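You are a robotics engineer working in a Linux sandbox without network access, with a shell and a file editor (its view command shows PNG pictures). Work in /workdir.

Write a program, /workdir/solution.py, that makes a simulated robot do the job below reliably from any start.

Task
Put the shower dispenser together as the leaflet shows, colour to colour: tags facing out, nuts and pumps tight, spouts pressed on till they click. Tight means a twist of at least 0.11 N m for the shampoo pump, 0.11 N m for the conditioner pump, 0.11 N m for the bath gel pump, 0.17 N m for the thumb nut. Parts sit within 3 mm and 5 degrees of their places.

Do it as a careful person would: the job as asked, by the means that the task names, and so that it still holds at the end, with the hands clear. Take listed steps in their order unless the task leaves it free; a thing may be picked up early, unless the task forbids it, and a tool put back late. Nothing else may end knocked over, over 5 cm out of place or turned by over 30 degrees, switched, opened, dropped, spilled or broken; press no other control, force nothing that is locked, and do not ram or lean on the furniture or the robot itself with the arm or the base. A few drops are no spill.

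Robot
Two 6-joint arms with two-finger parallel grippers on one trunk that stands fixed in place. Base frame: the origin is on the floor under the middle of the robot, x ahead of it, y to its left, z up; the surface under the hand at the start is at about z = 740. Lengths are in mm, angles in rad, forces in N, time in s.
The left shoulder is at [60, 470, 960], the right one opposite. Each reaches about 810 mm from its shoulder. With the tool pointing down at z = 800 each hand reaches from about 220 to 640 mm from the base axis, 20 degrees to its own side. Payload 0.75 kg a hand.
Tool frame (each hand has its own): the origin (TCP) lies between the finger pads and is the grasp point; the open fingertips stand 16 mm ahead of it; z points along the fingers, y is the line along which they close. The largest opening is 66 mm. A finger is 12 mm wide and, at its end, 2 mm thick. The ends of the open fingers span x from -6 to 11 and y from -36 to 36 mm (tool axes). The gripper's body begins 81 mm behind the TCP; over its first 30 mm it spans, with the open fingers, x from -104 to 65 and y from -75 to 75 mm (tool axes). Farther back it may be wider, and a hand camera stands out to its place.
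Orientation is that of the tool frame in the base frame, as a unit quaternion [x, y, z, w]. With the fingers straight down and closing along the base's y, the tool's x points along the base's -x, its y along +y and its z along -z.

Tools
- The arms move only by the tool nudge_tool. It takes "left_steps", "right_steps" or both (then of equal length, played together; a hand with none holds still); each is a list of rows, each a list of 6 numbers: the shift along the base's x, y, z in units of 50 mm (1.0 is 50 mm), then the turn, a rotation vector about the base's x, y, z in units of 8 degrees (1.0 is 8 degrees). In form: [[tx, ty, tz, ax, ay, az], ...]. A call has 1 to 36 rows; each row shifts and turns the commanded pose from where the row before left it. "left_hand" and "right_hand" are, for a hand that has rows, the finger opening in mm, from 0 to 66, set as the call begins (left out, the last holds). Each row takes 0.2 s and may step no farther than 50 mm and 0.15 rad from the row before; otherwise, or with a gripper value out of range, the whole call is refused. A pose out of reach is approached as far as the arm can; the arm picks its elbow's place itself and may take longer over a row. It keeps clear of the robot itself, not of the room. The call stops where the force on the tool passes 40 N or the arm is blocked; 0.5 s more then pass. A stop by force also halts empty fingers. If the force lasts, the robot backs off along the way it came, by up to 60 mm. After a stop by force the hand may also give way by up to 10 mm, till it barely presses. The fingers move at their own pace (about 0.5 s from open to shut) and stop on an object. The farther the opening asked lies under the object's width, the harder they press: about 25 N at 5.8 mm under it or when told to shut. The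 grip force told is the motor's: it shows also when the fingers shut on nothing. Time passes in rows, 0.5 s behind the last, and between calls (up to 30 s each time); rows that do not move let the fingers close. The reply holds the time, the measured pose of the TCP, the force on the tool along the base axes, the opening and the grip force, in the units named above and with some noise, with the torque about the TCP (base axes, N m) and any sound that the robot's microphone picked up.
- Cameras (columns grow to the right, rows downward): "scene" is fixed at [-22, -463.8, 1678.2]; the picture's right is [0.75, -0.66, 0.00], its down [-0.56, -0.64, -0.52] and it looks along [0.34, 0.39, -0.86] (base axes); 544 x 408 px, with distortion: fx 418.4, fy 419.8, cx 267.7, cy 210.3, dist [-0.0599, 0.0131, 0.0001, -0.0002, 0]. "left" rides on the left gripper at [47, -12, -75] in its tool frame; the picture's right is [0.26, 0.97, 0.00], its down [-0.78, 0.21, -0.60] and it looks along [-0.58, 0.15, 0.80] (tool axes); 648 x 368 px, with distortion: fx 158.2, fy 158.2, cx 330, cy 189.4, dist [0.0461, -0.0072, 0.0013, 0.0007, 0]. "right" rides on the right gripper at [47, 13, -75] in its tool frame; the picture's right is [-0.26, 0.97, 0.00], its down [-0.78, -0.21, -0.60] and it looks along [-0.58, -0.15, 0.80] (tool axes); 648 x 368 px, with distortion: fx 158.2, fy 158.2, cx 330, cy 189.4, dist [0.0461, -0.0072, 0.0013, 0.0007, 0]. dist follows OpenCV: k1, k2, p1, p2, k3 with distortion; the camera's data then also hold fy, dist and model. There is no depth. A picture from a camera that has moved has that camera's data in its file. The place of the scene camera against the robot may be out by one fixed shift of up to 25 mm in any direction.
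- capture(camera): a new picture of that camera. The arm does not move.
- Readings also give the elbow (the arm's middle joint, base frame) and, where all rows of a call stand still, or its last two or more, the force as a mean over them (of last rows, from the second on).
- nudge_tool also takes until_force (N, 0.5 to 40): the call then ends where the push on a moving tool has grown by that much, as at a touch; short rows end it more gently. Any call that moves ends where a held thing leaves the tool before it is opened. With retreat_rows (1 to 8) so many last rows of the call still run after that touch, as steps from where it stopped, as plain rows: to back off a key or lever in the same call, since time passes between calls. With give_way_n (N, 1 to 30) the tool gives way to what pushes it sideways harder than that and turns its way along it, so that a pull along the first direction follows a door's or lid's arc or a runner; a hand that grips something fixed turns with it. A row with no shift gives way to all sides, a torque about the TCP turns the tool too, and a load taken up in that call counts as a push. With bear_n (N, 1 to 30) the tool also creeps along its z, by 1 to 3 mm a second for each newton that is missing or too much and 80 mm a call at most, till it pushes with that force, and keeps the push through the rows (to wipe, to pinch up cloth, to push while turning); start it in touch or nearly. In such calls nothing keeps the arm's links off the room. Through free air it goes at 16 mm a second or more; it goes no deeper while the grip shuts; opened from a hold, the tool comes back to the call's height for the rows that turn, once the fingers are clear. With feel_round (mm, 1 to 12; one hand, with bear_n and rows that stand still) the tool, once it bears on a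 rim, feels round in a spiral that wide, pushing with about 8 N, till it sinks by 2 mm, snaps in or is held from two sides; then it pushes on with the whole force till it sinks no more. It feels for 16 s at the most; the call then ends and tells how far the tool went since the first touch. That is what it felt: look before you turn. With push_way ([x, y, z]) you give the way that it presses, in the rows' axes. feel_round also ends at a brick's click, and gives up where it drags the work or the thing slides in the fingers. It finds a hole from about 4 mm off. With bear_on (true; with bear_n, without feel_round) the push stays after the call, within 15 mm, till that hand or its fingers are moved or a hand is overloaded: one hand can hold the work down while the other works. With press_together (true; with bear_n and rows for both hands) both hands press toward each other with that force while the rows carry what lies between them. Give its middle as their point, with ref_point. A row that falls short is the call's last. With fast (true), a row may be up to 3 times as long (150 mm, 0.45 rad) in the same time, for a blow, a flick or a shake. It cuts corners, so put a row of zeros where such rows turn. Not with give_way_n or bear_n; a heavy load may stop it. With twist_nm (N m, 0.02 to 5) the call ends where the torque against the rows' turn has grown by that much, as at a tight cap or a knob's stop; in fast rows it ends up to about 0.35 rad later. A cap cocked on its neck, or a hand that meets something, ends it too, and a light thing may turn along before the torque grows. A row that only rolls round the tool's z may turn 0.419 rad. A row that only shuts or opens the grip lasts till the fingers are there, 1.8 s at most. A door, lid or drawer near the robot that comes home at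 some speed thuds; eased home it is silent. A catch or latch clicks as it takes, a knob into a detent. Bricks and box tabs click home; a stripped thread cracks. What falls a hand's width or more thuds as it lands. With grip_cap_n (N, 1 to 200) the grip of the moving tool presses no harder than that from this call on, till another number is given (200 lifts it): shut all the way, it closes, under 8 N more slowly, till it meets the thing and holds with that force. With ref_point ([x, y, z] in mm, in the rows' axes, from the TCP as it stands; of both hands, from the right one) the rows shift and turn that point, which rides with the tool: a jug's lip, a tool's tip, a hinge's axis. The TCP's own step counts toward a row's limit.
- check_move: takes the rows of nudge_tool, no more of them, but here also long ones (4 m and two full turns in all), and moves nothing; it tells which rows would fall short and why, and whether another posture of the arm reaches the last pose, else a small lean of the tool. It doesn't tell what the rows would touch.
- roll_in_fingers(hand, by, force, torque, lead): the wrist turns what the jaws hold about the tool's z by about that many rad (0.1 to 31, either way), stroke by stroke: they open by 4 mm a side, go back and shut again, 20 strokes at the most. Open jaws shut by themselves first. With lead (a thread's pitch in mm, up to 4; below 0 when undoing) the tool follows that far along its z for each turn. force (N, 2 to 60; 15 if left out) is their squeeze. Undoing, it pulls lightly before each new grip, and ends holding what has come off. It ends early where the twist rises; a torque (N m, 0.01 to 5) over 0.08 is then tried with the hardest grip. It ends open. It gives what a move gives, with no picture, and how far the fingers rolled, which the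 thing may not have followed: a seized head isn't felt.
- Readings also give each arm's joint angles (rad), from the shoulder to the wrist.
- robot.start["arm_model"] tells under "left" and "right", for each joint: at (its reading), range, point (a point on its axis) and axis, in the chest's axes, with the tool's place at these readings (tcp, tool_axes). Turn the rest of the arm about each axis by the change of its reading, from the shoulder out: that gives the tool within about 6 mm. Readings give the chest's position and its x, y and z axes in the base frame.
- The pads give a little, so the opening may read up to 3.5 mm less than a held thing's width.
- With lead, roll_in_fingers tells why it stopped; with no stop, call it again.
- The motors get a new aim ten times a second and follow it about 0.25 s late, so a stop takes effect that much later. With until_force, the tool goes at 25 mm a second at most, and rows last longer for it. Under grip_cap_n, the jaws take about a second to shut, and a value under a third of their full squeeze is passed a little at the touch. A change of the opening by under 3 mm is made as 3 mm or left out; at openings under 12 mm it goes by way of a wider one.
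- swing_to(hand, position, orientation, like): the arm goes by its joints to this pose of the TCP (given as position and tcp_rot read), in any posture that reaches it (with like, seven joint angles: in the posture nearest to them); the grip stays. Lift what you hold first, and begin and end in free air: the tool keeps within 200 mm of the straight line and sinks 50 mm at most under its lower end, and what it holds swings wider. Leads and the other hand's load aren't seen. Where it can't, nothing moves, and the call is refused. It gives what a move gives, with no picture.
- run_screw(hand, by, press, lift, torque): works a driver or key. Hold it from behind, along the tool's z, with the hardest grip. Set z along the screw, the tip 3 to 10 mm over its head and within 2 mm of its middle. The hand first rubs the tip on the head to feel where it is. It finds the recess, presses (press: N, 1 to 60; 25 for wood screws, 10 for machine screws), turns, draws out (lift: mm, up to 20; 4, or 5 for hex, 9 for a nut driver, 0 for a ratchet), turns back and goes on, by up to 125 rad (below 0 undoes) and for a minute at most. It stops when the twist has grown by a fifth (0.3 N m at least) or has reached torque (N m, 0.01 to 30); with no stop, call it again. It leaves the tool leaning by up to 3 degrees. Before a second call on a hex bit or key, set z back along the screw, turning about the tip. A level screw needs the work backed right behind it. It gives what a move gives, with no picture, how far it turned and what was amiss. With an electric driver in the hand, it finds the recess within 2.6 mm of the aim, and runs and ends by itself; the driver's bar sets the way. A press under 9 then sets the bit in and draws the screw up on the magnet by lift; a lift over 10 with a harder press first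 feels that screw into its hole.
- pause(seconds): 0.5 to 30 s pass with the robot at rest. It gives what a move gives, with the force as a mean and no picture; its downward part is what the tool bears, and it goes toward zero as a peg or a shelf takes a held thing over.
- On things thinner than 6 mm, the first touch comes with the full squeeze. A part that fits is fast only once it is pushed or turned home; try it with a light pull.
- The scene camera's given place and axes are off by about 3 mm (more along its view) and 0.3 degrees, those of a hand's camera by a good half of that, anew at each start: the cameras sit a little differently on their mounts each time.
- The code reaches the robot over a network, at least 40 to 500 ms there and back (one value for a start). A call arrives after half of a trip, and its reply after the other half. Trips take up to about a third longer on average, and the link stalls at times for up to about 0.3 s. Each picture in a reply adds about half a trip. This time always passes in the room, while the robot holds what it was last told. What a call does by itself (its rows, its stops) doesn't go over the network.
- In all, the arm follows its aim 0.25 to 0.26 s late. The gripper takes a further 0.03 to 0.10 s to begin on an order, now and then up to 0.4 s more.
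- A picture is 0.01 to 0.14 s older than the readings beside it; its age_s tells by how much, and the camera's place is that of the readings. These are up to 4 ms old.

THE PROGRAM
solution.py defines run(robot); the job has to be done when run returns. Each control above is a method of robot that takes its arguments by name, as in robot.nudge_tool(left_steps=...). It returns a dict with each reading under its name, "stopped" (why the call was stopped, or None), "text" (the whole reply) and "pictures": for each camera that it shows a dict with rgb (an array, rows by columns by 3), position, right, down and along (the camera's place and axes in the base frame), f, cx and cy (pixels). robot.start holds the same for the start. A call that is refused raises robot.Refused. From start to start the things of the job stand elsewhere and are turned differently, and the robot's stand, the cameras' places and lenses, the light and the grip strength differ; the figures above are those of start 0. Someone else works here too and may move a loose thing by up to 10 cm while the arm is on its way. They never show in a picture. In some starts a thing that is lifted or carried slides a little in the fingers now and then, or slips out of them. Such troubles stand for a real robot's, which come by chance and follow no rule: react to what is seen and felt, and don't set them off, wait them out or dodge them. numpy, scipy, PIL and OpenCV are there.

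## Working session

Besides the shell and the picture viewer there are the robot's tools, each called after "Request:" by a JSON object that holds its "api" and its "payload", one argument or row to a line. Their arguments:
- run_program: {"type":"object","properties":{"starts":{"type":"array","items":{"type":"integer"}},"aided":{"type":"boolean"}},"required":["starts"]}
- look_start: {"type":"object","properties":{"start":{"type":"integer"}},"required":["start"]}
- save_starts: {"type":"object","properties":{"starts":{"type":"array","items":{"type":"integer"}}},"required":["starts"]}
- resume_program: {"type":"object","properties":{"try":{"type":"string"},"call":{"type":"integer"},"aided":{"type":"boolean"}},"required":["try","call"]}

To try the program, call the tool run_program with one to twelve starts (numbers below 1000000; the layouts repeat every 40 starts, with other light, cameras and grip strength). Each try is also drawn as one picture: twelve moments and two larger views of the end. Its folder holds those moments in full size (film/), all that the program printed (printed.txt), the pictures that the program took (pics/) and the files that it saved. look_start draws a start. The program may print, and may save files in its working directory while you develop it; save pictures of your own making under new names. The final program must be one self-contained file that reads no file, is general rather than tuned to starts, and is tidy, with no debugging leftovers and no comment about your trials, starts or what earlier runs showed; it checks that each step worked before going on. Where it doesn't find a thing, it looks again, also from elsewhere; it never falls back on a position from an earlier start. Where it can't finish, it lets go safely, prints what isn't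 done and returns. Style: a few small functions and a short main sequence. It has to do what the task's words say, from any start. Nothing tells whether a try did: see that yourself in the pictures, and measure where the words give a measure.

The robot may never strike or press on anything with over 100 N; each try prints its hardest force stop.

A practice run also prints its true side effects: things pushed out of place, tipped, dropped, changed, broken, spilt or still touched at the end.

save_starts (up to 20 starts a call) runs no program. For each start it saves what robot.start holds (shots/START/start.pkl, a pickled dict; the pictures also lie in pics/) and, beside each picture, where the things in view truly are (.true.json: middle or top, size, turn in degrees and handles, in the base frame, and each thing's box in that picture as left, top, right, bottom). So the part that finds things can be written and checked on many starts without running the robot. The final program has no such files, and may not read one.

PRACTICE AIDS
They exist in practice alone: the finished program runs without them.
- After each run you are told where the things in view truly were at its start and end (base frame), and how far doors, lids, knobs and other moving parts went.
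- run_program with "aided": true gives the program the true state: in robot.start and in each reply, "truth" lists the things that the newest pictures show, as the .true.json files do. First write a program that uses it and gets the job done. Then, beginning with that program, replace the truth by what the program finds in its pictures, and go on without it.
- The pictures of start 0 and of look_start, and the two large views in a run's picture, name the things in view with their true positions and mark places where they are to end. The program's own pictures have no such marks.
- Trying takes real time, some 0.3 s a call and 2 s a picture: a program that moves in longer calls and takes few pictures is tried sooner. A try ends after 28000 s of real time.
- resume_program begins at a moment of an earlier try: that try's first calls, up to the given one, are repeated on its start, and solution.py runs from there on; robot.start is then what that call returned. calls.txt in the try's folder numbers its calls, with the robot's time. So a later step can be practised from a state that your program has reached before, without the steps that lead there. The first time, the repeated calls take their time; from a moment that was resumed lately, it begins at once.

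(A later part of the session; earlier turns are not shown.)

Request:
{"api": "run_program", "payload": {
  "starts": [9,35,32,16,39,6],
  "aided": true
}}

```text
start 9: the program ran to its end; ended at 157 s after 82 calls; force stops 0; side effects: none; picture: runs/042_start9/film.png
truly, at the start (base frame, mm): dispenser holder middle [513.0, 4.0, 809.0], turned 57.0 degrees; shampoo refill middle [529.0, 236.0, 809.0], turned -87.0 degrees; shampoo tag middle [398.0, 391.0, 762.0], turned -86.0 degrees; conditioner refill middle [549.0, 327.0, 809.0], turned 16.0 degrees; conditioner tag middle [408.0, 236.0, 762.0], turned -86.0 degrees; bath gel refill middle [579.0, 475.0, 809.0], turned -157.0 degrees; bath gel tag middle [403.0, 313.0, 762.0], turned -86.0 degrees; lock plate middle [322.0, 257.0, 755.0], turned -89.0 degrees; shampoo pump middle [639.0, -305.0, 751.0], turned -145.0 degrees; shampoo spout middle [494.0, -461.0, 750.0], turned 50.0 degrees; conditioner pump middle [354.0, -406.0, 751.0], turned -37.0 degrees; conditioner spout middle [671.0, -447.0, 750.0], turned 38.0 degrees; bath gel pump middle [362.0, -333.0, 751.0], turned -84.0 degrees; bath gel spout middle [292.0, -138.0, 750.0], turned -33.0 degrees; thumb nut middle [477.0, -334.0, 746.0], turned 28.0 degrees; thumb nut middle [346.0, -18.0, 746.0], turned 153.0 degrees
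truly, at the end (base frame, mm): dispenser holder middle [449.0, 27.0, 809.0], turned 86.0 degrees; shampoo refill middle [529.0, 236.0, 809.0], turned -87.0 degrees; shampoo tag middle [398.0, 391.0, 762.0], turned -86.0 degrees; conditioner refill middle [549.0, 327.0, 809.0], turned 16.0 degrees; conditioner tag middle [408.0, 236.0, 762.0], turned -86.0 degrees; bath gel refill middle [579.0, 475.0, 809.0], turned -157.0 degrees; bath gel tag middle [403.0, 313.0, 762.0], turned -86.0 degrees; lock plate middle [322.0, 257.0, 755.0], turned -89.0 degrees; shampoo pump middle [639.0, -305.0, 751.0], turned -145.0 degrees; shampoo spout middle [494.0, -461.0, 750.0], turned 50.0 degrees; conditioner pump middle [354.0, -406.0, 751.0], turned -37.0 degrees; conditioner spout middle [671.0, -447.0, 750.0], turned 38.0 degrees; bath gel pump middle [362.0, -333.0, 751.0], turned -84.0 degrees; bath gel spout middle [292.0, -138.0, 750.0], turned -33.0 degrees; thumb nut middle [477.0, -334.0, 746.0], turned 28.0 degrees; thumb nut middle [346.0, -18.0, 746.0], turned 153.0 degrees

start 35: the program ran to its end; ended at 159 s after 72 calls; force stops 0; side effects: none; picture: runs/042_start35/film.png
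truly, at the start (base frame, mm): dispenser holder middle [468.0, -35.0, 809.0], turned 136.0 degrees; shampoo refill middle [468.0, 219.0, 809.0], turned 25.0 degrees; shampoo tag middle [401.0, 311.0, 762.0], turned -93.0 degrees; conditioner refill middle [327.0, 449.0, 809.0], turned 8.0 degrees; conditioner tag middle [394.0, 156.0, 762.0], turned -93.0 degrees; bath gel refill middle [493.0, 339.0, 809.0], turned -97.0 degrees; bath gel tag middle [398.0, 233.0, 762.0], turned -93.0 degrees; lock plate middle [251.0, 205.0, 755.0], turned -82.0 degrees; shampoo pump middle [560.0, -289.0, 755.0], turned -56.0 degrees; shampoo spout middle [411.0, -251.0, 750.0], turned 48.0 degrees; conditioner pump middle [523.0, -425.0, 751.0], turned -135.0 degrees; conditioner spout middle [314.0, -262.0, 750.0], turned 150.0 degrees; bath gel pump middle [570.0, -481.0, 751.0], turned -100.0 degrees; bath gel spout middle [360.0, -491.0, 750.0], turned 90.0 degrees; thumb nut middle [326.0, -369.0, 746.0], turned -43.0 degrees; thumb nut middle [272.0, -56.0, 746.0], turned -153.0 degrees
truly, at the end (base frame, mm): dispenser holder middle [413.0, -54.0, 809.0], turned 132.0 degrees; shampoo refill middle [468.0, 219.0, 809.0], turned 25.0 degrees; shampoo tag middle [401.0, 311.0, 762.0], turned -93.0 degrees; conditioner refill middle [327.0, 449.0, 809.0], turned 8.0 degrees; conditioner tag middle [394.0, 156.0, 762.0], turned -93.0 degrees; bath gel refill middle [493.0, 339.0, 809.0], turned -97.0 degrees; bath gel tag middle [398.0, 233.0, 762.0], turned -93.0 degrees; lock plate middle [251.0, 205.0, 755.0], turned -82.0 degrees; shampoo pump middle [560.0, -289.0, 755.0], turned -56.0 degrees; shampoo spout middle [411.0, -251.0, 750.0], turned 48.0 degrees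; conditioner pump middle [523.0, -425.0, 751.0], turned -135.0 degrees; conditioner spout middle [314.0, -262.0, 750.0], turned 150.0 degrees; bath gel pump middle [570.0, -481.0, 751.0], turned -100.0 degrees; bath gel spout middle [360.0, -491.0, 750.0], turned 90.0 degrees; thumb nut middle [326.0, -369.0, 746.0], turned -43.0 degrees; thumb nut middle [272.0, -56.0, 746.0], turned -153.0 degrees

start 32: the program ran to its end; ended at 275 s after 146 calls; force stops 0; side effects: none; picture: runs/042_start32/film.png
truly, at the start (base frame, mm): dispenser holder middle [473.0, 10.0, 809.0], turned 166.0 degrees; shampoo refill middle [471.0, 205.0, 809.0], turned -78.0 degrees; shampoo tag middle [398.0, 336.0, 762.0], turned -98.0 degrees; conditioner refill middle [435.0, 450.0, 809.0], turned 153.0 degrees; conditioner tag middle [376.0, 181.0, 762.0], turned -98.0 degrees; bath gel refill middle [607.0, 177.0, 809.0], turned 95.0 degrees; bath gel tag middle [387.0, 259.0, 762.0], turned -98.0 degrees; lock plate middle [268.0, 226.0, 755.0], turned -87.0 degrees; shampoo pump middle [335.0, -373.0, 751.0], turned 35.0 degrees; shampoo spout middle [252.0, -89.0, 750.0], turned -179.0 degrees; conditioner pump middle [286.0, -218.0, 751.0], turned -112.0 degrees; conditioner spout middle [449.0, -544.0, 750.0], turned -141.0 degrees; bath gel pump middle [506.0, -180.0, 751.0], turned -87.0 degrees; bath gel spout middle [612.0, -260.0, 750.0], turned 90.0 degrees; thumb nut middle [686.0, -322.0, 746.0], turned -135.0 degrees; thumb nut middle [277.0, -374.0, 746.0], turned 173.0 degrees
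truly, at the end (base frame, mm): dispenser holder middle [421.0, 55.0, 809.0], turned -146.0 degrees; shampoo refill middle [471.0, 205.0, 809.0], turned -78.0 degrees; shampoo tag middle [398.0, 336.0, 762.0], turned -98.0 degrees; conditioner refill middle [435.0, 450.0, 809.0], turned 153.0 degrees; conditioner tag middle [376.0, 181.0, 762.0], turned -98.0 degrees; bath gel refill middle [607.0, 177.0, 809.0], turned 95.0 degrees; bath gel tag middle [387.0, 259.0, 762.0], turned -98.0 degrees; lock plate middle [268.0, 226.0, 755.0], turned -87.0 degrees; shampoo pump middle [335.0, -373.0, 751.0], turned 35.0 degrees; shampoo spout middle [360.0, -314.0, 750.0], turned -135.0 degrees; conditioner pump middle [286.0, -218.0, 751.0], turned -112.0 degrees; conditioner spout middle [449.0, -544.0, 750.0], turned -141.0 degrees; bath gel pump middle [506.0, -180.0, 751.0], turned -87.0 degrees; bath gel spout middle [612.0, -260.0, 750.0], turned 90.0 degrees; thumb nut middle [686.0, -322.0, 746.0], turned -135.0 degrees; thumb nut middle [277.0, -374.0, 746.0], turned 173.0 degrees

start 16: the program ran to its end; ended at 108 s after 54 calls; force stops 0; side effects: none; picture: runs/042_start16/film.png
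truly, at the start (base frame, mm): dispenser holder middle [544.0, 57.0, 809.0], turned -77.0 degrees; shampoo refill middle [539.0, 366.0, 809.0], turned 133.0 degrees; shampoo tag middle [402.0, 463.0, 762.0], turned -91.0 degrees; conditioner refill middle [589.0, 262.0, 809.0], turned 142.0 degrees; conditioner tag middle [398.0, 307.0, 762.0], turned -91.0 degrees; bath gel refill middle [604.0, 487.0, 809.0], turned 80.0 degrees; bath gel tag middle [400.0, 385.0, 762.0], turned -91.0 degrees; lock plate middle [323.0, 366.0, 755.0], turned -87.0 degrees; shampoo pump middle [534.0, -318.0, 755.0], turned 94.0 degrees; shampoo spout middle [399.0, -431.0, 750.0], turned -112.0 degrees; conditioner pump middle [280.0, -272.0, 756.0], turned -95.0 degrees; conditioner spout middle [353.0, -107.0, 750.0], turned -81.0 degrees; bath gel pump middle [266.0, -188.0, 749.0], turned 62.0 degrees; bath gel spout middle [407.0, 196.0, 750.0], turned 115.0 degrees; thumb nut middle [354.0, -32.0, 746.0], turned 38.0 degrees; thumb nut middle [383.0, -342.0, 746.0], turned -96.0 degrees
truly, at the end (base frame, mm): dispenser holder middle [544.0, 57.0, 809.0], turned -77.0 degrees; shampoo refill middle [539.0, 366.0, 809.0], turned 133.0 degrees; shampoo tag middle [402.0, 463.0, 762.0], turned -91.0 degrees; conditioner refill middle [589.0, 262.0, 809.0], turned 142.0 degrees; conditioner tag middle [398.0, 307.0, 762.0], turned -91.0 degrees; bath gel refill middle [604.0, 487.0, 809.0], turned 80.0 degrees; bath gel tag middle [400.0, 385.0, 762.0], turned -91.0 degrees; lock plate middle [323.0, 366.0, 755.0], turned -87.0 degrees; shampoo pump middle [534.0, -318.0, 755.0], turned 94.0 degrees; shampoo spout middle [399.0, -431.0, 750.0], turned -112.0 degrees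; conditioner pump middle [280.0, -272.0, 756.0], turned -95.0 degrees; conditioner spout middle [353.0, -107.0, 750.0], turned -81.0 degrees; bath gel pump middle [266.0, -188.0, 749.0], turned 62.0 degrees; bath gel spout middle [407.0, 196.0, 750.0], turned 115.0 degrees; thumb nut middle [354.0, -32.0, 746.0], turned 38.0 degrees; thumb nut middle [383.0, -342.0, 746.0], turned -96.0 degrees
Stopped: no hand can move the thumb nut. Not done: shampoo tag, conditioner tag, bath gel tag, shampoo refill, conditioner refill, bath gel refill, lock plate, thumb nut, thumb nut, shampoo pump, conditioner pump, bath gel pump, shampoo spout, conditioner spout, bath gel spout

start 39: the program ran to its end; ended at 137 s after 69 calls; force stops 0; side effects: none; picture: runs/042_start39/film.png
truly, at the start (base frame, mm): dispenser holder middle [361.0, -29.0, 809.0], turned -90.0 degrees; shampoo refill middle [280.0, 519.0, 809.0], turned -80.0 degrees; shampoo tag middle [348.0, 366.0, 762.0], turned -88.0 degrees; conditioner refill middle [545.0, 66.0, 809.0], turned 177.0 degrees; conditioner tag middle [354.0, 210.0, 762.0], turned -88.0 degrees; bath gel refill middle [473.0, 434.0, 809.0], turned -151.0 degrees; bath gel tag middle [351.0, 288.0, 762.0], turned -88.0 degrees; lock plate middle [269.0, 316.0, 755.0], turned -98.0 degrees; shampoo pump middle [630.0, -273.0, 753.0], turned 117.0 degrees; shampoo spout middle [548.0, -25.0, 750.0], turned 141.0 degrees; conditioner pump middle [400.0, -411.0, 751.0], turned -91.0 degrees; conditioner spout middle [462.0, -203.0, 750.0], turned -57.0 degrees; bath gel pump middle [267.0, -360.0, 751.0], turned -139.0 degrees; bath gel spout middle [255.0, 7.0, 750.0], turned -165.0 degrees; thumb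 nut middle [232.0, -184.0, 746.0], turned -95.0 degrees; thumb nut middle [480.0, -72.0, 746.0], turned -58.0 degrees
truly, at the end (base frame, mm): dispenser holder middle [361.0, -29.0, 809.0], turned -90.0 degrees; shampoo refill middle [280.0, 519.0, 809.0], turned -80.0 degrees; shampoo tag middle [348.0, 366.0, 762.0], turned -88.0 degrees; conditioner refill middle [545.0, 66.0, 809.0], turned 177.0 degrees; conditioner tag middle [354.0, 210.0, 762.0], turned -88.0 degrees; bath gel refill middle [473.0, 434.0, 809.0], turned -151.0 degrees; bath gel tag middle [351.0, 288.0, 762.0], turned -88.0 degrees; lock plate middle [269.0, 316.0, 755.0], turned -98.0 degrees; shampoo pump middle [629.0, -273.0, 751.0], turned 116.0 degrees; shampoo spout middle [548.0, -25.0, 750.0], turned 141.0 degrees; conditioner pump middle [400.0, -411.0, 751.0], turned -91.0 degrees; conditioner spout middle [462.0, -203.0, 750.0], turned -57.0 degrees; bath gel pump middle [267.0, -360.0, 751.0], turned -139.0 degrees; bath gel spout middle [255.0, 7.0, 750.0], turned -165.0 degrees; thumb nut middle [232.0, -184.0, 746.0], turned -95.0 degrees; thumb nut middle [480.0, -72.0, 746.0], turned -58.0 degrees

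start 6: the program ran to its end; ended at 125 s after 60 calls; force stops 1, the hardest at 44 N; side effects: none; picture: runs/042_start6/film.png
truly, at the start (base frame, mm): dispenser holder middle [489.0, -42.0, 809.0], turned -82.0 degrees; shampoo refill middle [544.0, 252.0, 809.0], turned 44.0 degrees; shampoo tag middle [439.0, 319.0, 762.0], turned -97.0 degrees; conditioner refill middle [582.0, 372.0, 809.0], turned 53.0 degrees; conditioner tag middle [418.0, 164.0, 762.0], turned -97.0 degrees; bath gel refill middle [462.0, 468.0, 809.0], turned -77.0 degrees; bath gel tag middle [429.0, 241.0, 762.0], turned -97.0 degrees; lock plate middle [347.0, 250.0, 755.0], turned -88.0 degrees; shampoo pump middle [614.0, -318.0, 751.0], turned -37.0 degrees; shampoo spout middle [383.0, -452.0, 750.0], turned 57.0 degrees; conditioner pump middle [280.0, -107.0, 749.0], turned 83.0 degrees; conditioner spout middle [297.0, -305.0, 750.0], turned 13.0 degrees; bath gel pump middle [355.0, -314.0, 751.0], turned 44.0 degrees; bath gel spout middle [557.0, -456.0, 750.0], turned 80.0 degrees; thumb nut middle [363.0, -248.0, 746.0], turned -57.0 degrees; thumb nut middle [699.0, -221.0, 746.0], turned -105.0 degrees
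truly, at the end (base frame, mm): dispenser holder middle [489.0, -42.0, 809.0], turned -82.0 degrees; shampoo refill middle [544.0, 252.0, 809.0], turned 44.0 degrees; shampoo tag middle [439.0, 319.0, 762.0], turned -97.0 degrees; conditioner refill middle [582.0, 372.0, 809.0], turned 53.0 degrees; conditioner tag middle [418.0, 164.0, 762.0], turned -97.0 degrees; bath gel refill middle [462.0, 468.0, 809.0], turned -77.0 degrees; bath gel tag middle [429.0, 241.0, 762.0], turned -97.0 degrees; lock plate middle [347.0, 250.0, 755.0], turned -88.0 degrees; shampoo pump middle [614.0, -318.0, 751.0], turned -37.0 degrees; shampoo spout middle [383.0, -452.0, 750.0], turned 57.0 degrees; conditioner pump middle [280.0, -107.0, 749.0], turned 83.0 degrees; conditioner spout middle [297.0, -305.0, 750.0], turned 13.0 degrees; bath gel pump middle [355.0, -314.0, 751.0], turned 44.0 degrees; bath gel spout middle [557.0, -456.0, 750.0], turned 80.0 degrees; thumb nut middle [363.0, -248.0, 746.0], turned -57.0 degrees; thumb nut middle [699.0, -221.0, 746.0], turned -105.0 degrees
Stopped: the left arm was stopped: stopped in row 4 (left hand): the force on the tool passed its limit at 44 N (the readings are from after the stop); the commanded pose is now the measured one. Not done: shampoo tag, conditioner tag, bath gel tag, shampoo refill, conditioner refill, bath gel refill, lock plate, thumb nut, thumb nut, shampoo pump, conditioner pump, bath gel pump, shampoo spout, conditioner spout, bath gel spout
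```

```bash
cd /workdir; ls; ls src; wc -l src/[a-h]_*.py; cat src/cfg.json; cat solution.py
```

```text
dev
old
pics
runs
shots
solution.py
src
start0
view
__pycache__
a_kin.py
b_models.py
build.py
c_vision.py
cfg.json
ck.py
d_arm.py
data.py
dev_wrapper.py
dry.py
e.py
e_plan.py
ed.py
exp.py
f_bench.py
fake.py
final.py
g_job.py
gr.py
gr2.py
hook1.py
hook2.py
ins.py
mkfound.py
notes.py
par.sh
raw.py
replay.py
show.py
sm.py
t_edge.py
t_k.py
t_k2.py
t_lm.py
t_plan.py
t_scan.py
t_shape.py
t_tag.py
t_top.py
top.py
tp.sh
tr.py
why.py
   139 src/a_kin.py
   273 src/b_models.py
   303 src/c_vision.py
   267 src/d_arm.py
   364 src/e_plan.py
   230 src/f_bench.py
   496 src/g_job.py
  2072 total
{"hook":"hook2"}
import sys; sys.path.insert(0,'/workdir/src')
import notes, traceback
def run(robot):
    import exp
    try: exp.run(notes.Logged(robot))
    except Exception: notes.note(traceback.format_exc())
```

```bash
cd /workdir; cat src/a_kin.py src/b_models.py
```

```text
import numpy as np
import cv2
from collections import namedtuple
from functools import lru_cache
from heapq import heapify, heappop, heappush
from itertools import islice, product
from operator import itemgetter
from numpy.linalg import inv, norm
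from scipy.spatial import ConvexHull, cKDTree
from scipy.spatial.transform import Rotation
from notes import note  # DEV

# ---------------------------------------------------------------- poses

TABLE = 740.0
DEG = np.pi / 180
UP = np.array([0.0, 0.0, 1.0])
UNITS = np.array([1, 1, 1, DEG, DEG, DEG])  # DEV


def unit(v):
    return v / (norm(v, axis=-1, keepdims=True) + 1e-12)


def shift(x=0.0, y=0.0, z=0.0):
    m = np.eye(4)
    m[:3, 3] = x, y, z
    return m


def turn(axis, angle):
    """A turn about the x (0), y (1) or z (2) axis."""
    i, j = (axis + 1) % 3, (axis + 2) % 3
    m = np.eye(4)
    m[i, i] = m[j, j] = np.cos(angle)
    m[j, i] = np.sin(angle)
    m[i, j] = -m[j, i]
    return m


def pose_of(six):
    """The pose given by a shift and a rotation vector."""
    m = shift(*six[:3])
    m[:3, :3] = cv2.Rodrigues(np.array(six[3:], float))[0]
    return m


def six_of(pose):
    return np.r_[pose[:3, 3], Rotation.from_matrix(pose[:3, :3]).as_rotvec()]


def gap(a, b):
    """Shift and rotation vector, in base axes, that lead from pose a to pose b."""
    return np.r_[b[:3, 3] - a[:3, 3], Rotation.from_matrix(b[:3, :3] @ a[:3, :3].T).as_rotvec()]


def moved(pose, six):
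    m = pose_of(six)
    m[:3, :3] = m[:3, :3] @ pose[:3, :3]
    m[:3, 3] += pose[:3, 3]
    return m


def line(start, goal, step):
    way = gap(start, goal)
    n = int(max(norm(way[:3]), norm(way[3:]) * 300) / step) + 1
    return [moved(start, way * k / n) for k in range(1, n + 1)]


def apply(pose, points):
    return np.asarray(points, float) @ pose[:3, :3].T + pose[:3, 3]


def on_table(x, y, yaw, z=0.0):
    return shift(x, y, TABLE + z) @ turn(2, yaw)


def yaw_of(pose):
    return np.arctan2(pose[1, 0], pose[0, 0])


def tilt_of(pose):
    return np.arccos(np.clip(pose[2, 2], -1, 1))


def tool_down(yaw=0.0, lean=0.0, way=None):
    """Fingers down, the camera looking toward `yaw`, the fingers leaning out toward `way`."""
    way = yaw if way is None else way
    return turn(2, way) @ turn(1, -lean) @ turn(2, yaw - way) @ turn(1, np.pi)


# ---------------------------------------------------------------- arm kinematics

SHOULDER = {"left": np.array([60.0, 470.0, 960.0]), "right": np.array([60.0, -470.0, 960.0])}
UPPER, CRANK, FOREARM, HAND = np.hypot(59.55, 300), np.arctan2(59.55, 300), 300.0, 199.8
JOINT_LOW = np.array([-3.054, -1.815, CRANK + 0.17, -3.054, 0.17, -3.054])
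JOINT_HIGH = np.array([3.054, 1.2217, 2.75, 3.054, 2.199, 3.054])
JOINT_AXIS = (2, 1, 1, 2, 1, 2)
LINK = (np.eye(4), np.eye(4), shift(59.55, 0, 300), shift(z=FOREARM), np.eye(4), np.eye(4))


def frames(side, q):
    """The frame behind each of the six joints, then that of the tool."""
    out = [shift(*SHOULDER[side])]
    for link, axis, angle in zip(LINK, JOINT_AXIS, q):
        out.append(out[-1] @ link @ turn(axis, angle))
    return np.array(out[1:] + [out[-1] @ shift(z=HAND)])


def forward(side, q):
    return frames(side, q)[-1]


def inverse(side, tool):
    """Joint angles, elbow up, for a tool pose; None where it is too far."""
    wrist = tool[:3, 3] - tool[:3, 2] * HAND - SHOULDER[side]
    cos = (wrist @ wrist - UPPER ** 2 - FOREARM ** 2) / (2 * UPPER * FOREARM)
    if abs(cos) > 1:
        return None
    bend = np.arccos(cos)
    swing = np.arctan2(wrist[1], wrist[0])
    rise = np.arctan2(norm(wrist[:2]), wrist[2]) - np.arctan2(FOREARM * np.sin(bend), UPPER + FOREARM * cos)
    w = (turn(2, swing) @ turn(1, rise + bend)).T @ tool
    return np.array([swing, rise - CRANK, bend + CRANK, np.arctan2(w[1, 2], w[0, 2]),
                     np.arccos(np.clip(w[2, 2], -1, 1)), np.arctan2(w[2, 1], -w[2, 0])])


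def jacobian(side, q):
    f = frames(side, q)
    axes = f[range(6), :3, JOINT_AXIS]
    return np.r_[np.cross(axes, f[6, :3, 3] - f[:6, :3, 3]).T, axes.T]


def weight_torque(q):
    """About what the arm's own weight puts on each joint (N m)."""
    sin, cos = np.sin([q[1] + q[2], q[3], q[4]]), np.cos([q[1] + q[2], q[3], q[4]])
    elbow = 3.75 * sin[0] + 0.9 * (sin[0] * cos[2] + cos[0] * cos[1] * sin[2])
    return np.array([0, elbow + 6.12 * np.sin(q[1] + CRANK), elbow, -0.9 * sin[0] * sin[1] * sin[2],
                     0.9 * (cos[0] * sin[2] + sin[0] * cos[1] * cos[2]), 0])
from a_kin import *  # DEV

# ---------------------------------------------------------------- shapes of the parts


class Model:
    """A thing made of convex pieces, each given as (material, corner points)."""

    def __init__(self, pieces, step=2.0):
        self.pieces, self.corners = pieces, np.vstack([corners for _, corners in pieces])
        self.material = np.array([material for material, _ in pieces] + ["none"])
        planes, samples = [], []
        for k, (_, corners) in enumerate(pieces):
            hull = ConvexHull(corners)
            faces = hull.equations
            planes.append(np.unique(faces.round(4) + 0.0, axis=0))
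            for (f, j), g in np.ndenumerate(hull.neighbors):
                if g > f and faces[f, :3] @ faces[g, :3] < 0.9995:
                    a, b = corners[np.delete(hull.simplices[f], j)]
                    n = max(1, round(norm(b - a) / step))
                    samples += [(k, *(a + (b - a) * (i + 0.5) / n), *unit(b - a), *faces[f], *faces[g]) for i in range(n)]
        self.first = np.cumsum([0] + [len(p) for p in planes[:-1]])
        self.planes = np.vstack(planes)
        piece, self.points, self.tangent, self.face1, self.face2 = np.split(np.array(samples), [1, 4, 7, 11], 1)
        self.piece = piece[:, 0].astype(int)
        self.centre = (self.points.min(0) + self.points.max(0)) / 2
        self.radius = norm(self.points - self.centre, axis=1).max() + step

    def cast(self, eye, rays):
        """How far each ray goes before it meets the thing, and the piece that it meets (-1: none)."""
        slope = (rays @ self.planes[:, :3].T).astype(np.float32)
        slope[slope == 0] = 1e-9
        t = -(self.planes @ np.r_[eye, 1]).astype(np.float32) / slope
        enter = np.maximum.reduceat(np.where(slope < 0, t, 0), self.first, 1)
        leave = np.minimum.reduceat(np.where(slope > 0, t, np.inf), self.first, 1)
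        enter[enter > leave] = np.inf
        depth = enter.min(1)
        return depth, np.where(np.isfinite(depth), enter.argmin(1), -1)

    def outline(self, eye, clear=0.012):
        """The samples where, seen from `eye`, a material ends; their outward directions; the material."""
        e = np.r_[eye, 1]
        i = np.flatnonzero((self.face1 @ e) * (self.face2 @ e) < 0)
        reach, rays = norm(self.points[i] - eye, axis=1), unit(self.points[i] - eye)
        out = unit(np.cross(self.tangent[i], rays))
        out *= np.sign(np.sum(out * (self.face1[i, :3] + self.face2[i, :3]), 1))[:, None]
        (d0, inner), (d1, outer), (_, beyond) = (self.cast(eye, rays + out * s) for s in (-3e-4, 3e-4, clear))
        own, of = self.material[self.piece[i]], self.material
        ok = ((of[inner] == own) & ((inner == self.piece[i]) | (d0 > reach - 1)) & (of[outer] != own)
              & (of[beyond] == of[outer]) & (d1 > reach - 1.5) & (own != "unseen"))
        return i[ok], out[ok], own[ok]


def box(x0, x1, y0, y1, z0, z1):
    return np.array(list(product((x0, x1), (y0, y1), (z0, z1))), float)


def lathe(profile, x=0.0, y=0.0, sides=24):
    a = np.arange(sides) * 2 * np.pi / sides
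    return np.vstack([np.c_[x + r * np.cos(a), y + r * np.sin(a), np.full(sides, z)] for r, z in profile])


def round_square(half, radius, z):
    return [((half - radius + radius * np.cos(a)) * sx, (half - radius + radius * np.sin(a)) * sy, z)
            for sx, sy, a in product((1, -1), (1, -1), np.linspace(0, np.pi / 2, 4))]


PITCH, POST, ROW, CLIP = 75.0, 128.0, 5.0, -46.3
BAY = {"green": -PITCH, "pink": 0.0, "yellow": PITCH}


def holder_shape():
    pieces = [("steel", box(-144.6, 144.6, -55, 54.6, 7.6, 7.9)), ("steel", box(-144.6, 144.6, 51.3, 54.6, 7.9, 84.8))]
    for x, s in product(BAY.values(), (-1, 1)):
        pieces += [("black", box(x - 26.7, x + 26.7, ROW + s * 23.8, ROW + s * 26.7, 7.9, 27.7)),
                   ("black", box(x + s * 23.8, x + s * 26.7, ROW - 26.7, ROW + 26.7, 7.9, 27.7)),
                   ("black", box(x + s * 25.6, x + s * 28.9, CLIP - 5.9, CLIP + 5.9, 7.9, 22))]
        pieces += [("black", box(x + s * 20.1, x + s * 28.9, CLIP + t * 3, CLIP + t * 5.9, 7.9, 22)) for t in (-1, 1)]
    for x in (-POST, POST):
        pieces += [("bright", lathe([(6.6, 8), (6.6, 121.7)], x, ROW, 16)), ("unseen", lathe([(3, 121.7), (3, 138)], x, ROW, 8))]
    return pieces


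def refill_shape(colour):
    body = round_square(21.6, 9.6, 0.5) + round_square(22.8, 9.6, 3) + round_square(22.8, 9.6, 104) + round_square(15.6, 12.6, 111.2)
    return [(colour, np.array(body)), (colour, lathe([(11.8, 111.2), (11.8, 137.2)]))]


def tag_shape(colour):
    return [(colour, np.r_[box(-25, 25, -2, 2, 1.8, 31.7), box(-23.2, 23.2, -2, 2, 0, 33.5)])]


def plate_shape():
    return ([("slate", box(-142, 142, -21.9, 21.9, 0, 6))]
            + [("bright", lathe([(13.9, 6), (13.9, 6.1)], x)) for x in BAY.values()]
            + [("black", lathe([(3.9, 6), (3.9, 6.1)], x, sides=12)) for x in (-POST, POST)])


def nut_shape():
    return [("steel", lathe([(11.9, 10.2), (11.9, 11.5)])), ("black", lathe([(3.4, 11.6), (3.4, 11.7)], sides=12))]


def pump_shape(colour):
    """The origin is the middle of the collar's lower rim."""
    white = ([(6.7, 17.6), (6.7, 26)], [(3, 26), (3, 35.2)], [(5.2, 0), (5.2, -17.5), (2, -25.8)], [(2, -25.8), (2, -108)])
    return [(colour, lathe([(16.1, 0), (16.1, 16), (14.8, 17.6)]))] + [("white", lathe(p, sides=12)) for p in white]


def spout_shape(colour):
    root, bend, mouth = (apply(shift(0, -y, z) @ turn(0, tilt * DEG), lathe([(r, 0)], sides=8))
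                         for r, y, z, tilt in ((3.3, 10, 15.8, 90), (2.8, 32.8, 15.8, 90), (2.5, 36.4, 12.2, 135)))
    return [(colour, lathe([(11.4, 0.3), (11.9, 19), (11.4, 20)])), (colour, np.r_[root, bend]), (colour, np.r_[bend, mouth])]


@lru_cache(None)
def fingers(opening):
    pieces = []
    for s in (-1, 1):
        wedge = np.r_[box(-2.2, 8.4, 0.3, 2.1, 15.2, 15.2), box(20.2, 20.2, 7.3, 29.2, -45, -45), box(-29.7, -29.7, 8.5, 26.9, -57.4, -57.4)]
        knuckle = lathe([(10, 7.3), (10, 26.9)], 16.4, -50, 12)[:, [0, 2, 1]]
        for corners in (wedge, knuckle, box(-18.9, 18.3, 7.3, 26.9, -81, -56)):
            pieces.append(("black", (corners + [0, opening / 2, 0]) * [1, s, 1]))
    return Model(pieces, 1.0)


def spins(count):
    return [turn(2, 2 * np.pi * k / count) for k in range(count)]


PADS = shift(1.5, 0, 9)


def grips(point, width, yaws, leans, cost=0.0):
    """Ways to hold a part at a point: (cost, pose of the tool in the part's frame, width held)."""
    return [(cost, shift(*point) @ tool_down(yaw * DEG, lean * DEG) @ inv(PADS), width)
            for yaw, lean in product(yaws, range(-leans, leans + 1, 8))]


class Thing:
    """Something on the table.

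    solids: upright blocks (x0, x1, y0, y1, z0, z1, r), grown sideways by r, that the hands keep off.
    grips, alike: how it can be held, and which turns leave it the same.
    askew: by how many degrees a hand may lean sideways, since the shutting fingers will tilt it.
    rests: how it can lie on the table, the usual way first; rock: how far it may be tilted from that.
    place: where it belongs, in the holder's frame; thread, pitch: how far and how fast it screws down to there.
    ledges: the heights above its seat at which it can catch on its way in; feel: how far round to feel for the opening.
    firm: a grip on less than this width will only do for moving it about the table.
    swing: by about what angle it may swing between the pads.
    """

    solids, grips, alike, rests, rock, step = (), (), spins(1), spins(1), 0.01, 1.2
    askew, firm, ledges, feel, swing, thread, pitch = (), 0, (), 3.0, 0.0, 0.0, 0.0

    def __init__(self, name, place=None, *colour):
        self.name, self.place, self.model = name, place, Model(self.shape(*colour), self.step)
        self.pose, self.last_seen, self.seat, self.turned, self.done, self.not_at = None, None, None, 0.0, False, []

    def whole_turn(self):
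        return 2 * np.pi * self.thread / self.pitch

    def turned_like(self, pose, other):
        """Of the poses that look the same as this one, that which is nearest to the other."""
        angle, step = yaw_of(inv(pose) @ other), 2 * np.pi / len(self.alike)
        return pose @ turn(2, angle if step < 1 else step * round(angle / step))

    def top(self, pose):
        return (self.model.corners @ pose[2, :3]).max() + pose[2, 3]


class Holder(Thing):
    shape, step = staticmethod(holder_shape), 2.5
    solids = ([(-145, 145, -55, 55, 0, 8, 0), (-145, 145, 51, 55, 0, 86, 0)]
              + [(x, x, ROW, ROW, 0, z, r) for x in (-POST, POST) for z, r in ((122, 6.5), (138, 3))]
              + [(x + d - 4.5, x + d + 4.5, CLIP - 6, CLIP + 6, 0, 22, 0) for x in BAY.values() for d in (-24.5, 24.5)])
    grips = (sum((grips((x, ROW, 18), 4, (90, 270), 48) for x in (-100, -25, 25, 100)), [])
             + sum((grips((x, -20, 18), 4, (0, 180), 48) for x in BAY.values()), [])
             + sum((grips((x, ROW, z), 13, range(0, 360, 20), 56, z / 20) for x in (-POST, POST) for z in (35, 65)), [])
             + sum((grips((x, 53, 60), 4, (0, 180), 48, 4) for x in (-120, 0, 120)), []))


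class Dispenser:
    """The room that the holder takes up once the parts are on it."""

    solids = [*Holder.solids, (-142, 142, -19, 29, 0, 139, 0), (-POST + 36, POST - 36, -12, 22, 0, 178, 0)]


class Tag(Thing):
    shape = staticmethod(tag_shape)
    solids, ledges, feel, rock = [(-25, 25, -2.5, 2.5, 0, 34, 0)], [14.0], 2.2, 0.03
    rests = [shift(z=5), shift(), shift(z=2) @ turn(0, -90 * DEG)]
    grips = grips((0, 0, 26), 5, (0, 180), 64) + grips((0, 0, 27), 50, (90, 270), 96, 1)
    flips = [np.eye(4)] + [shift(z=16.75) @ turn(axis, np.pi) @ shift(z=-16.75) for axis in range(3)]

    def turned_like(self, pose, other):
        return min((pose @ flip for flip in self.flips), key=lambda pose: norm(gap(pose, other)[3:]))


class Refill(Thing):
    shape = staticmethod(refill_shape)
    solids, alike, ledges = [(-14, 14, -14, 14, 0, 110, 9), (0, 0, 0, 0, 0, 138, 12.5)], spins(4), [20.0]
    firm, rests = 46, [shift(), shift(z=22.8) @ turn(1, 90 * DEG)]
    grips = grips((0, 0, 95), 46, range(0, 360, 90), 88) + grips((0, 0, 127), 24, range(0, 360, 15), 56, 4)


class Plate(Thing):
    shape = staticmethod(plate_shape)
    solids, alike, ledges, rests = [(-142, 142, -22, 22, 0, 6, 0)], spins(2), [24.0], [shift(z=12), shift()]
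    swing = 0.15
    grips = grips((0, 0, 3), 44, (0, 180), 48) + sum((grips((x, 0, 4.5), 50, (90, 270), 32, 4) for x in (-PITCH / 2, PITCH / 2)), [])


class Nut(Thing):
    shape = staticmethod(nut_shape)
    solids, alike, ledges = [(0, 0, 0, 0, 0, 12, 12.5)], spins(18), [5.0]
    thread, pitch, twists, hold = 6.0, 1.0, (0.13, 0.23), (12, 24)
    grips = grips((0, 0, 8.5), 24, range(0, 360, 20), 48)
    askew = (-12, 12)


class Pump(Thing):
    shape = staticmethod(pump_shape)
    solids = [(0, 0, 0, 0, z0, z1, r) for z0, z1, r in ((0, 17, 16.5), (-22, 26, 7), (-110, 36, 3))]
    alike, ledges, rests, rock = spins(24), [116.0, 9.0], [shift(z=16) @ turn(1, 85 * DEG)], 0.08
    thread, pitch, twists, hold = 6.0, 3.0, (0.11, 0.17), (11, 33)
    firm, feel, swing = 33, 5.0, 0.2
    grips = (sum((grips((0, 0, 8.5), 33, {roll, -roll, 180 + roll, 180 - roll}, 136, roll / 14) for roll in (0, 10, 20, 28)), [])
             + sum((grips((0, 0, z), 4, (-30, -15, 0, 15, 30, 150, 165, 180, 195, 210), 136, 5 - z / 40) for z in (-35, -55, -75, -95)), []))


class Spout(Thing):
    shape = staticmethod(spout_shape)
    solids, ledges = [(0, 0, 0, 0, 0, 20, 12.5), (-3.5, 3.5, -38, 0, 10, 19, 0)], [9.0]
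    rests = [shift()] + [shift(z=11.7) @ turn(1, way * DEG) @ turn(2, way * DEG / 6) for way in (90, -90)]
    grips = grips((0, 0, 11), 24, (90, 270), 88) + grips((0, 0, 11), 24, (50, 70, 110, 130, 230, 250, 290, 310), 56, 0.7)
    askew = (-22, -11, 11, 22)


class Fixture(Thing):
    """Something that is only in the way."""

    material, step, alike = "white", 4.0, spins(2)

    def shape(self):
        return [(self.material, lathe([(r, block[4]), (r, block[5])]) if r else box(*block)) for *block, r in self.solids]


class PumpStand(Fixture):
    solids = [(-85, 85, -35, 35, 0, 4, 0), (-85, 85, -20, 20, 116, 120, 0), (-85, -81, -20, 20, 4, 116, 0), (81, 85, -20, 20, 4, 116, 0)]
    grips, first_pose = sum((grips((x, 0, 117), 40, (0, 180), 48, abs(x) / 50) for x in (-60, 0, 60)), []), None


class TagStand(Fixture):
    material, solids = "steel", [(-110, 110, -20, 20, 0, 5, 0), (-110, 110, -8, 8, 5, 14, 0)]


class PlateRest(Fixture):
    solids = [(x, x + 10, y0, y1, 0, z, 0) for x in (-45, 35) for y0, y1, z in ((-30, 30, 12), (-30, -24, 20), (24, 30, 20))]


class Roll(Fixture):
    solids, alike = [(0, 0, 0, 0, 0, 230, 56)], spins(24)


class Leaflet(Fixture):
    material, alike = "steel", spins(1)
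    solids = [(-211, 211, z * 0.49 - 2, 195, 0, z + 20, 0) for z in range(0, 261, 19)]

    def shape(self):
        return [(self.material, apply(turn(0, -26 * DEG), box(-210, 210, 0, 2, 0, 297)))]


HOLDER = Model(holder_shape(), 2.5)  # DEV
```

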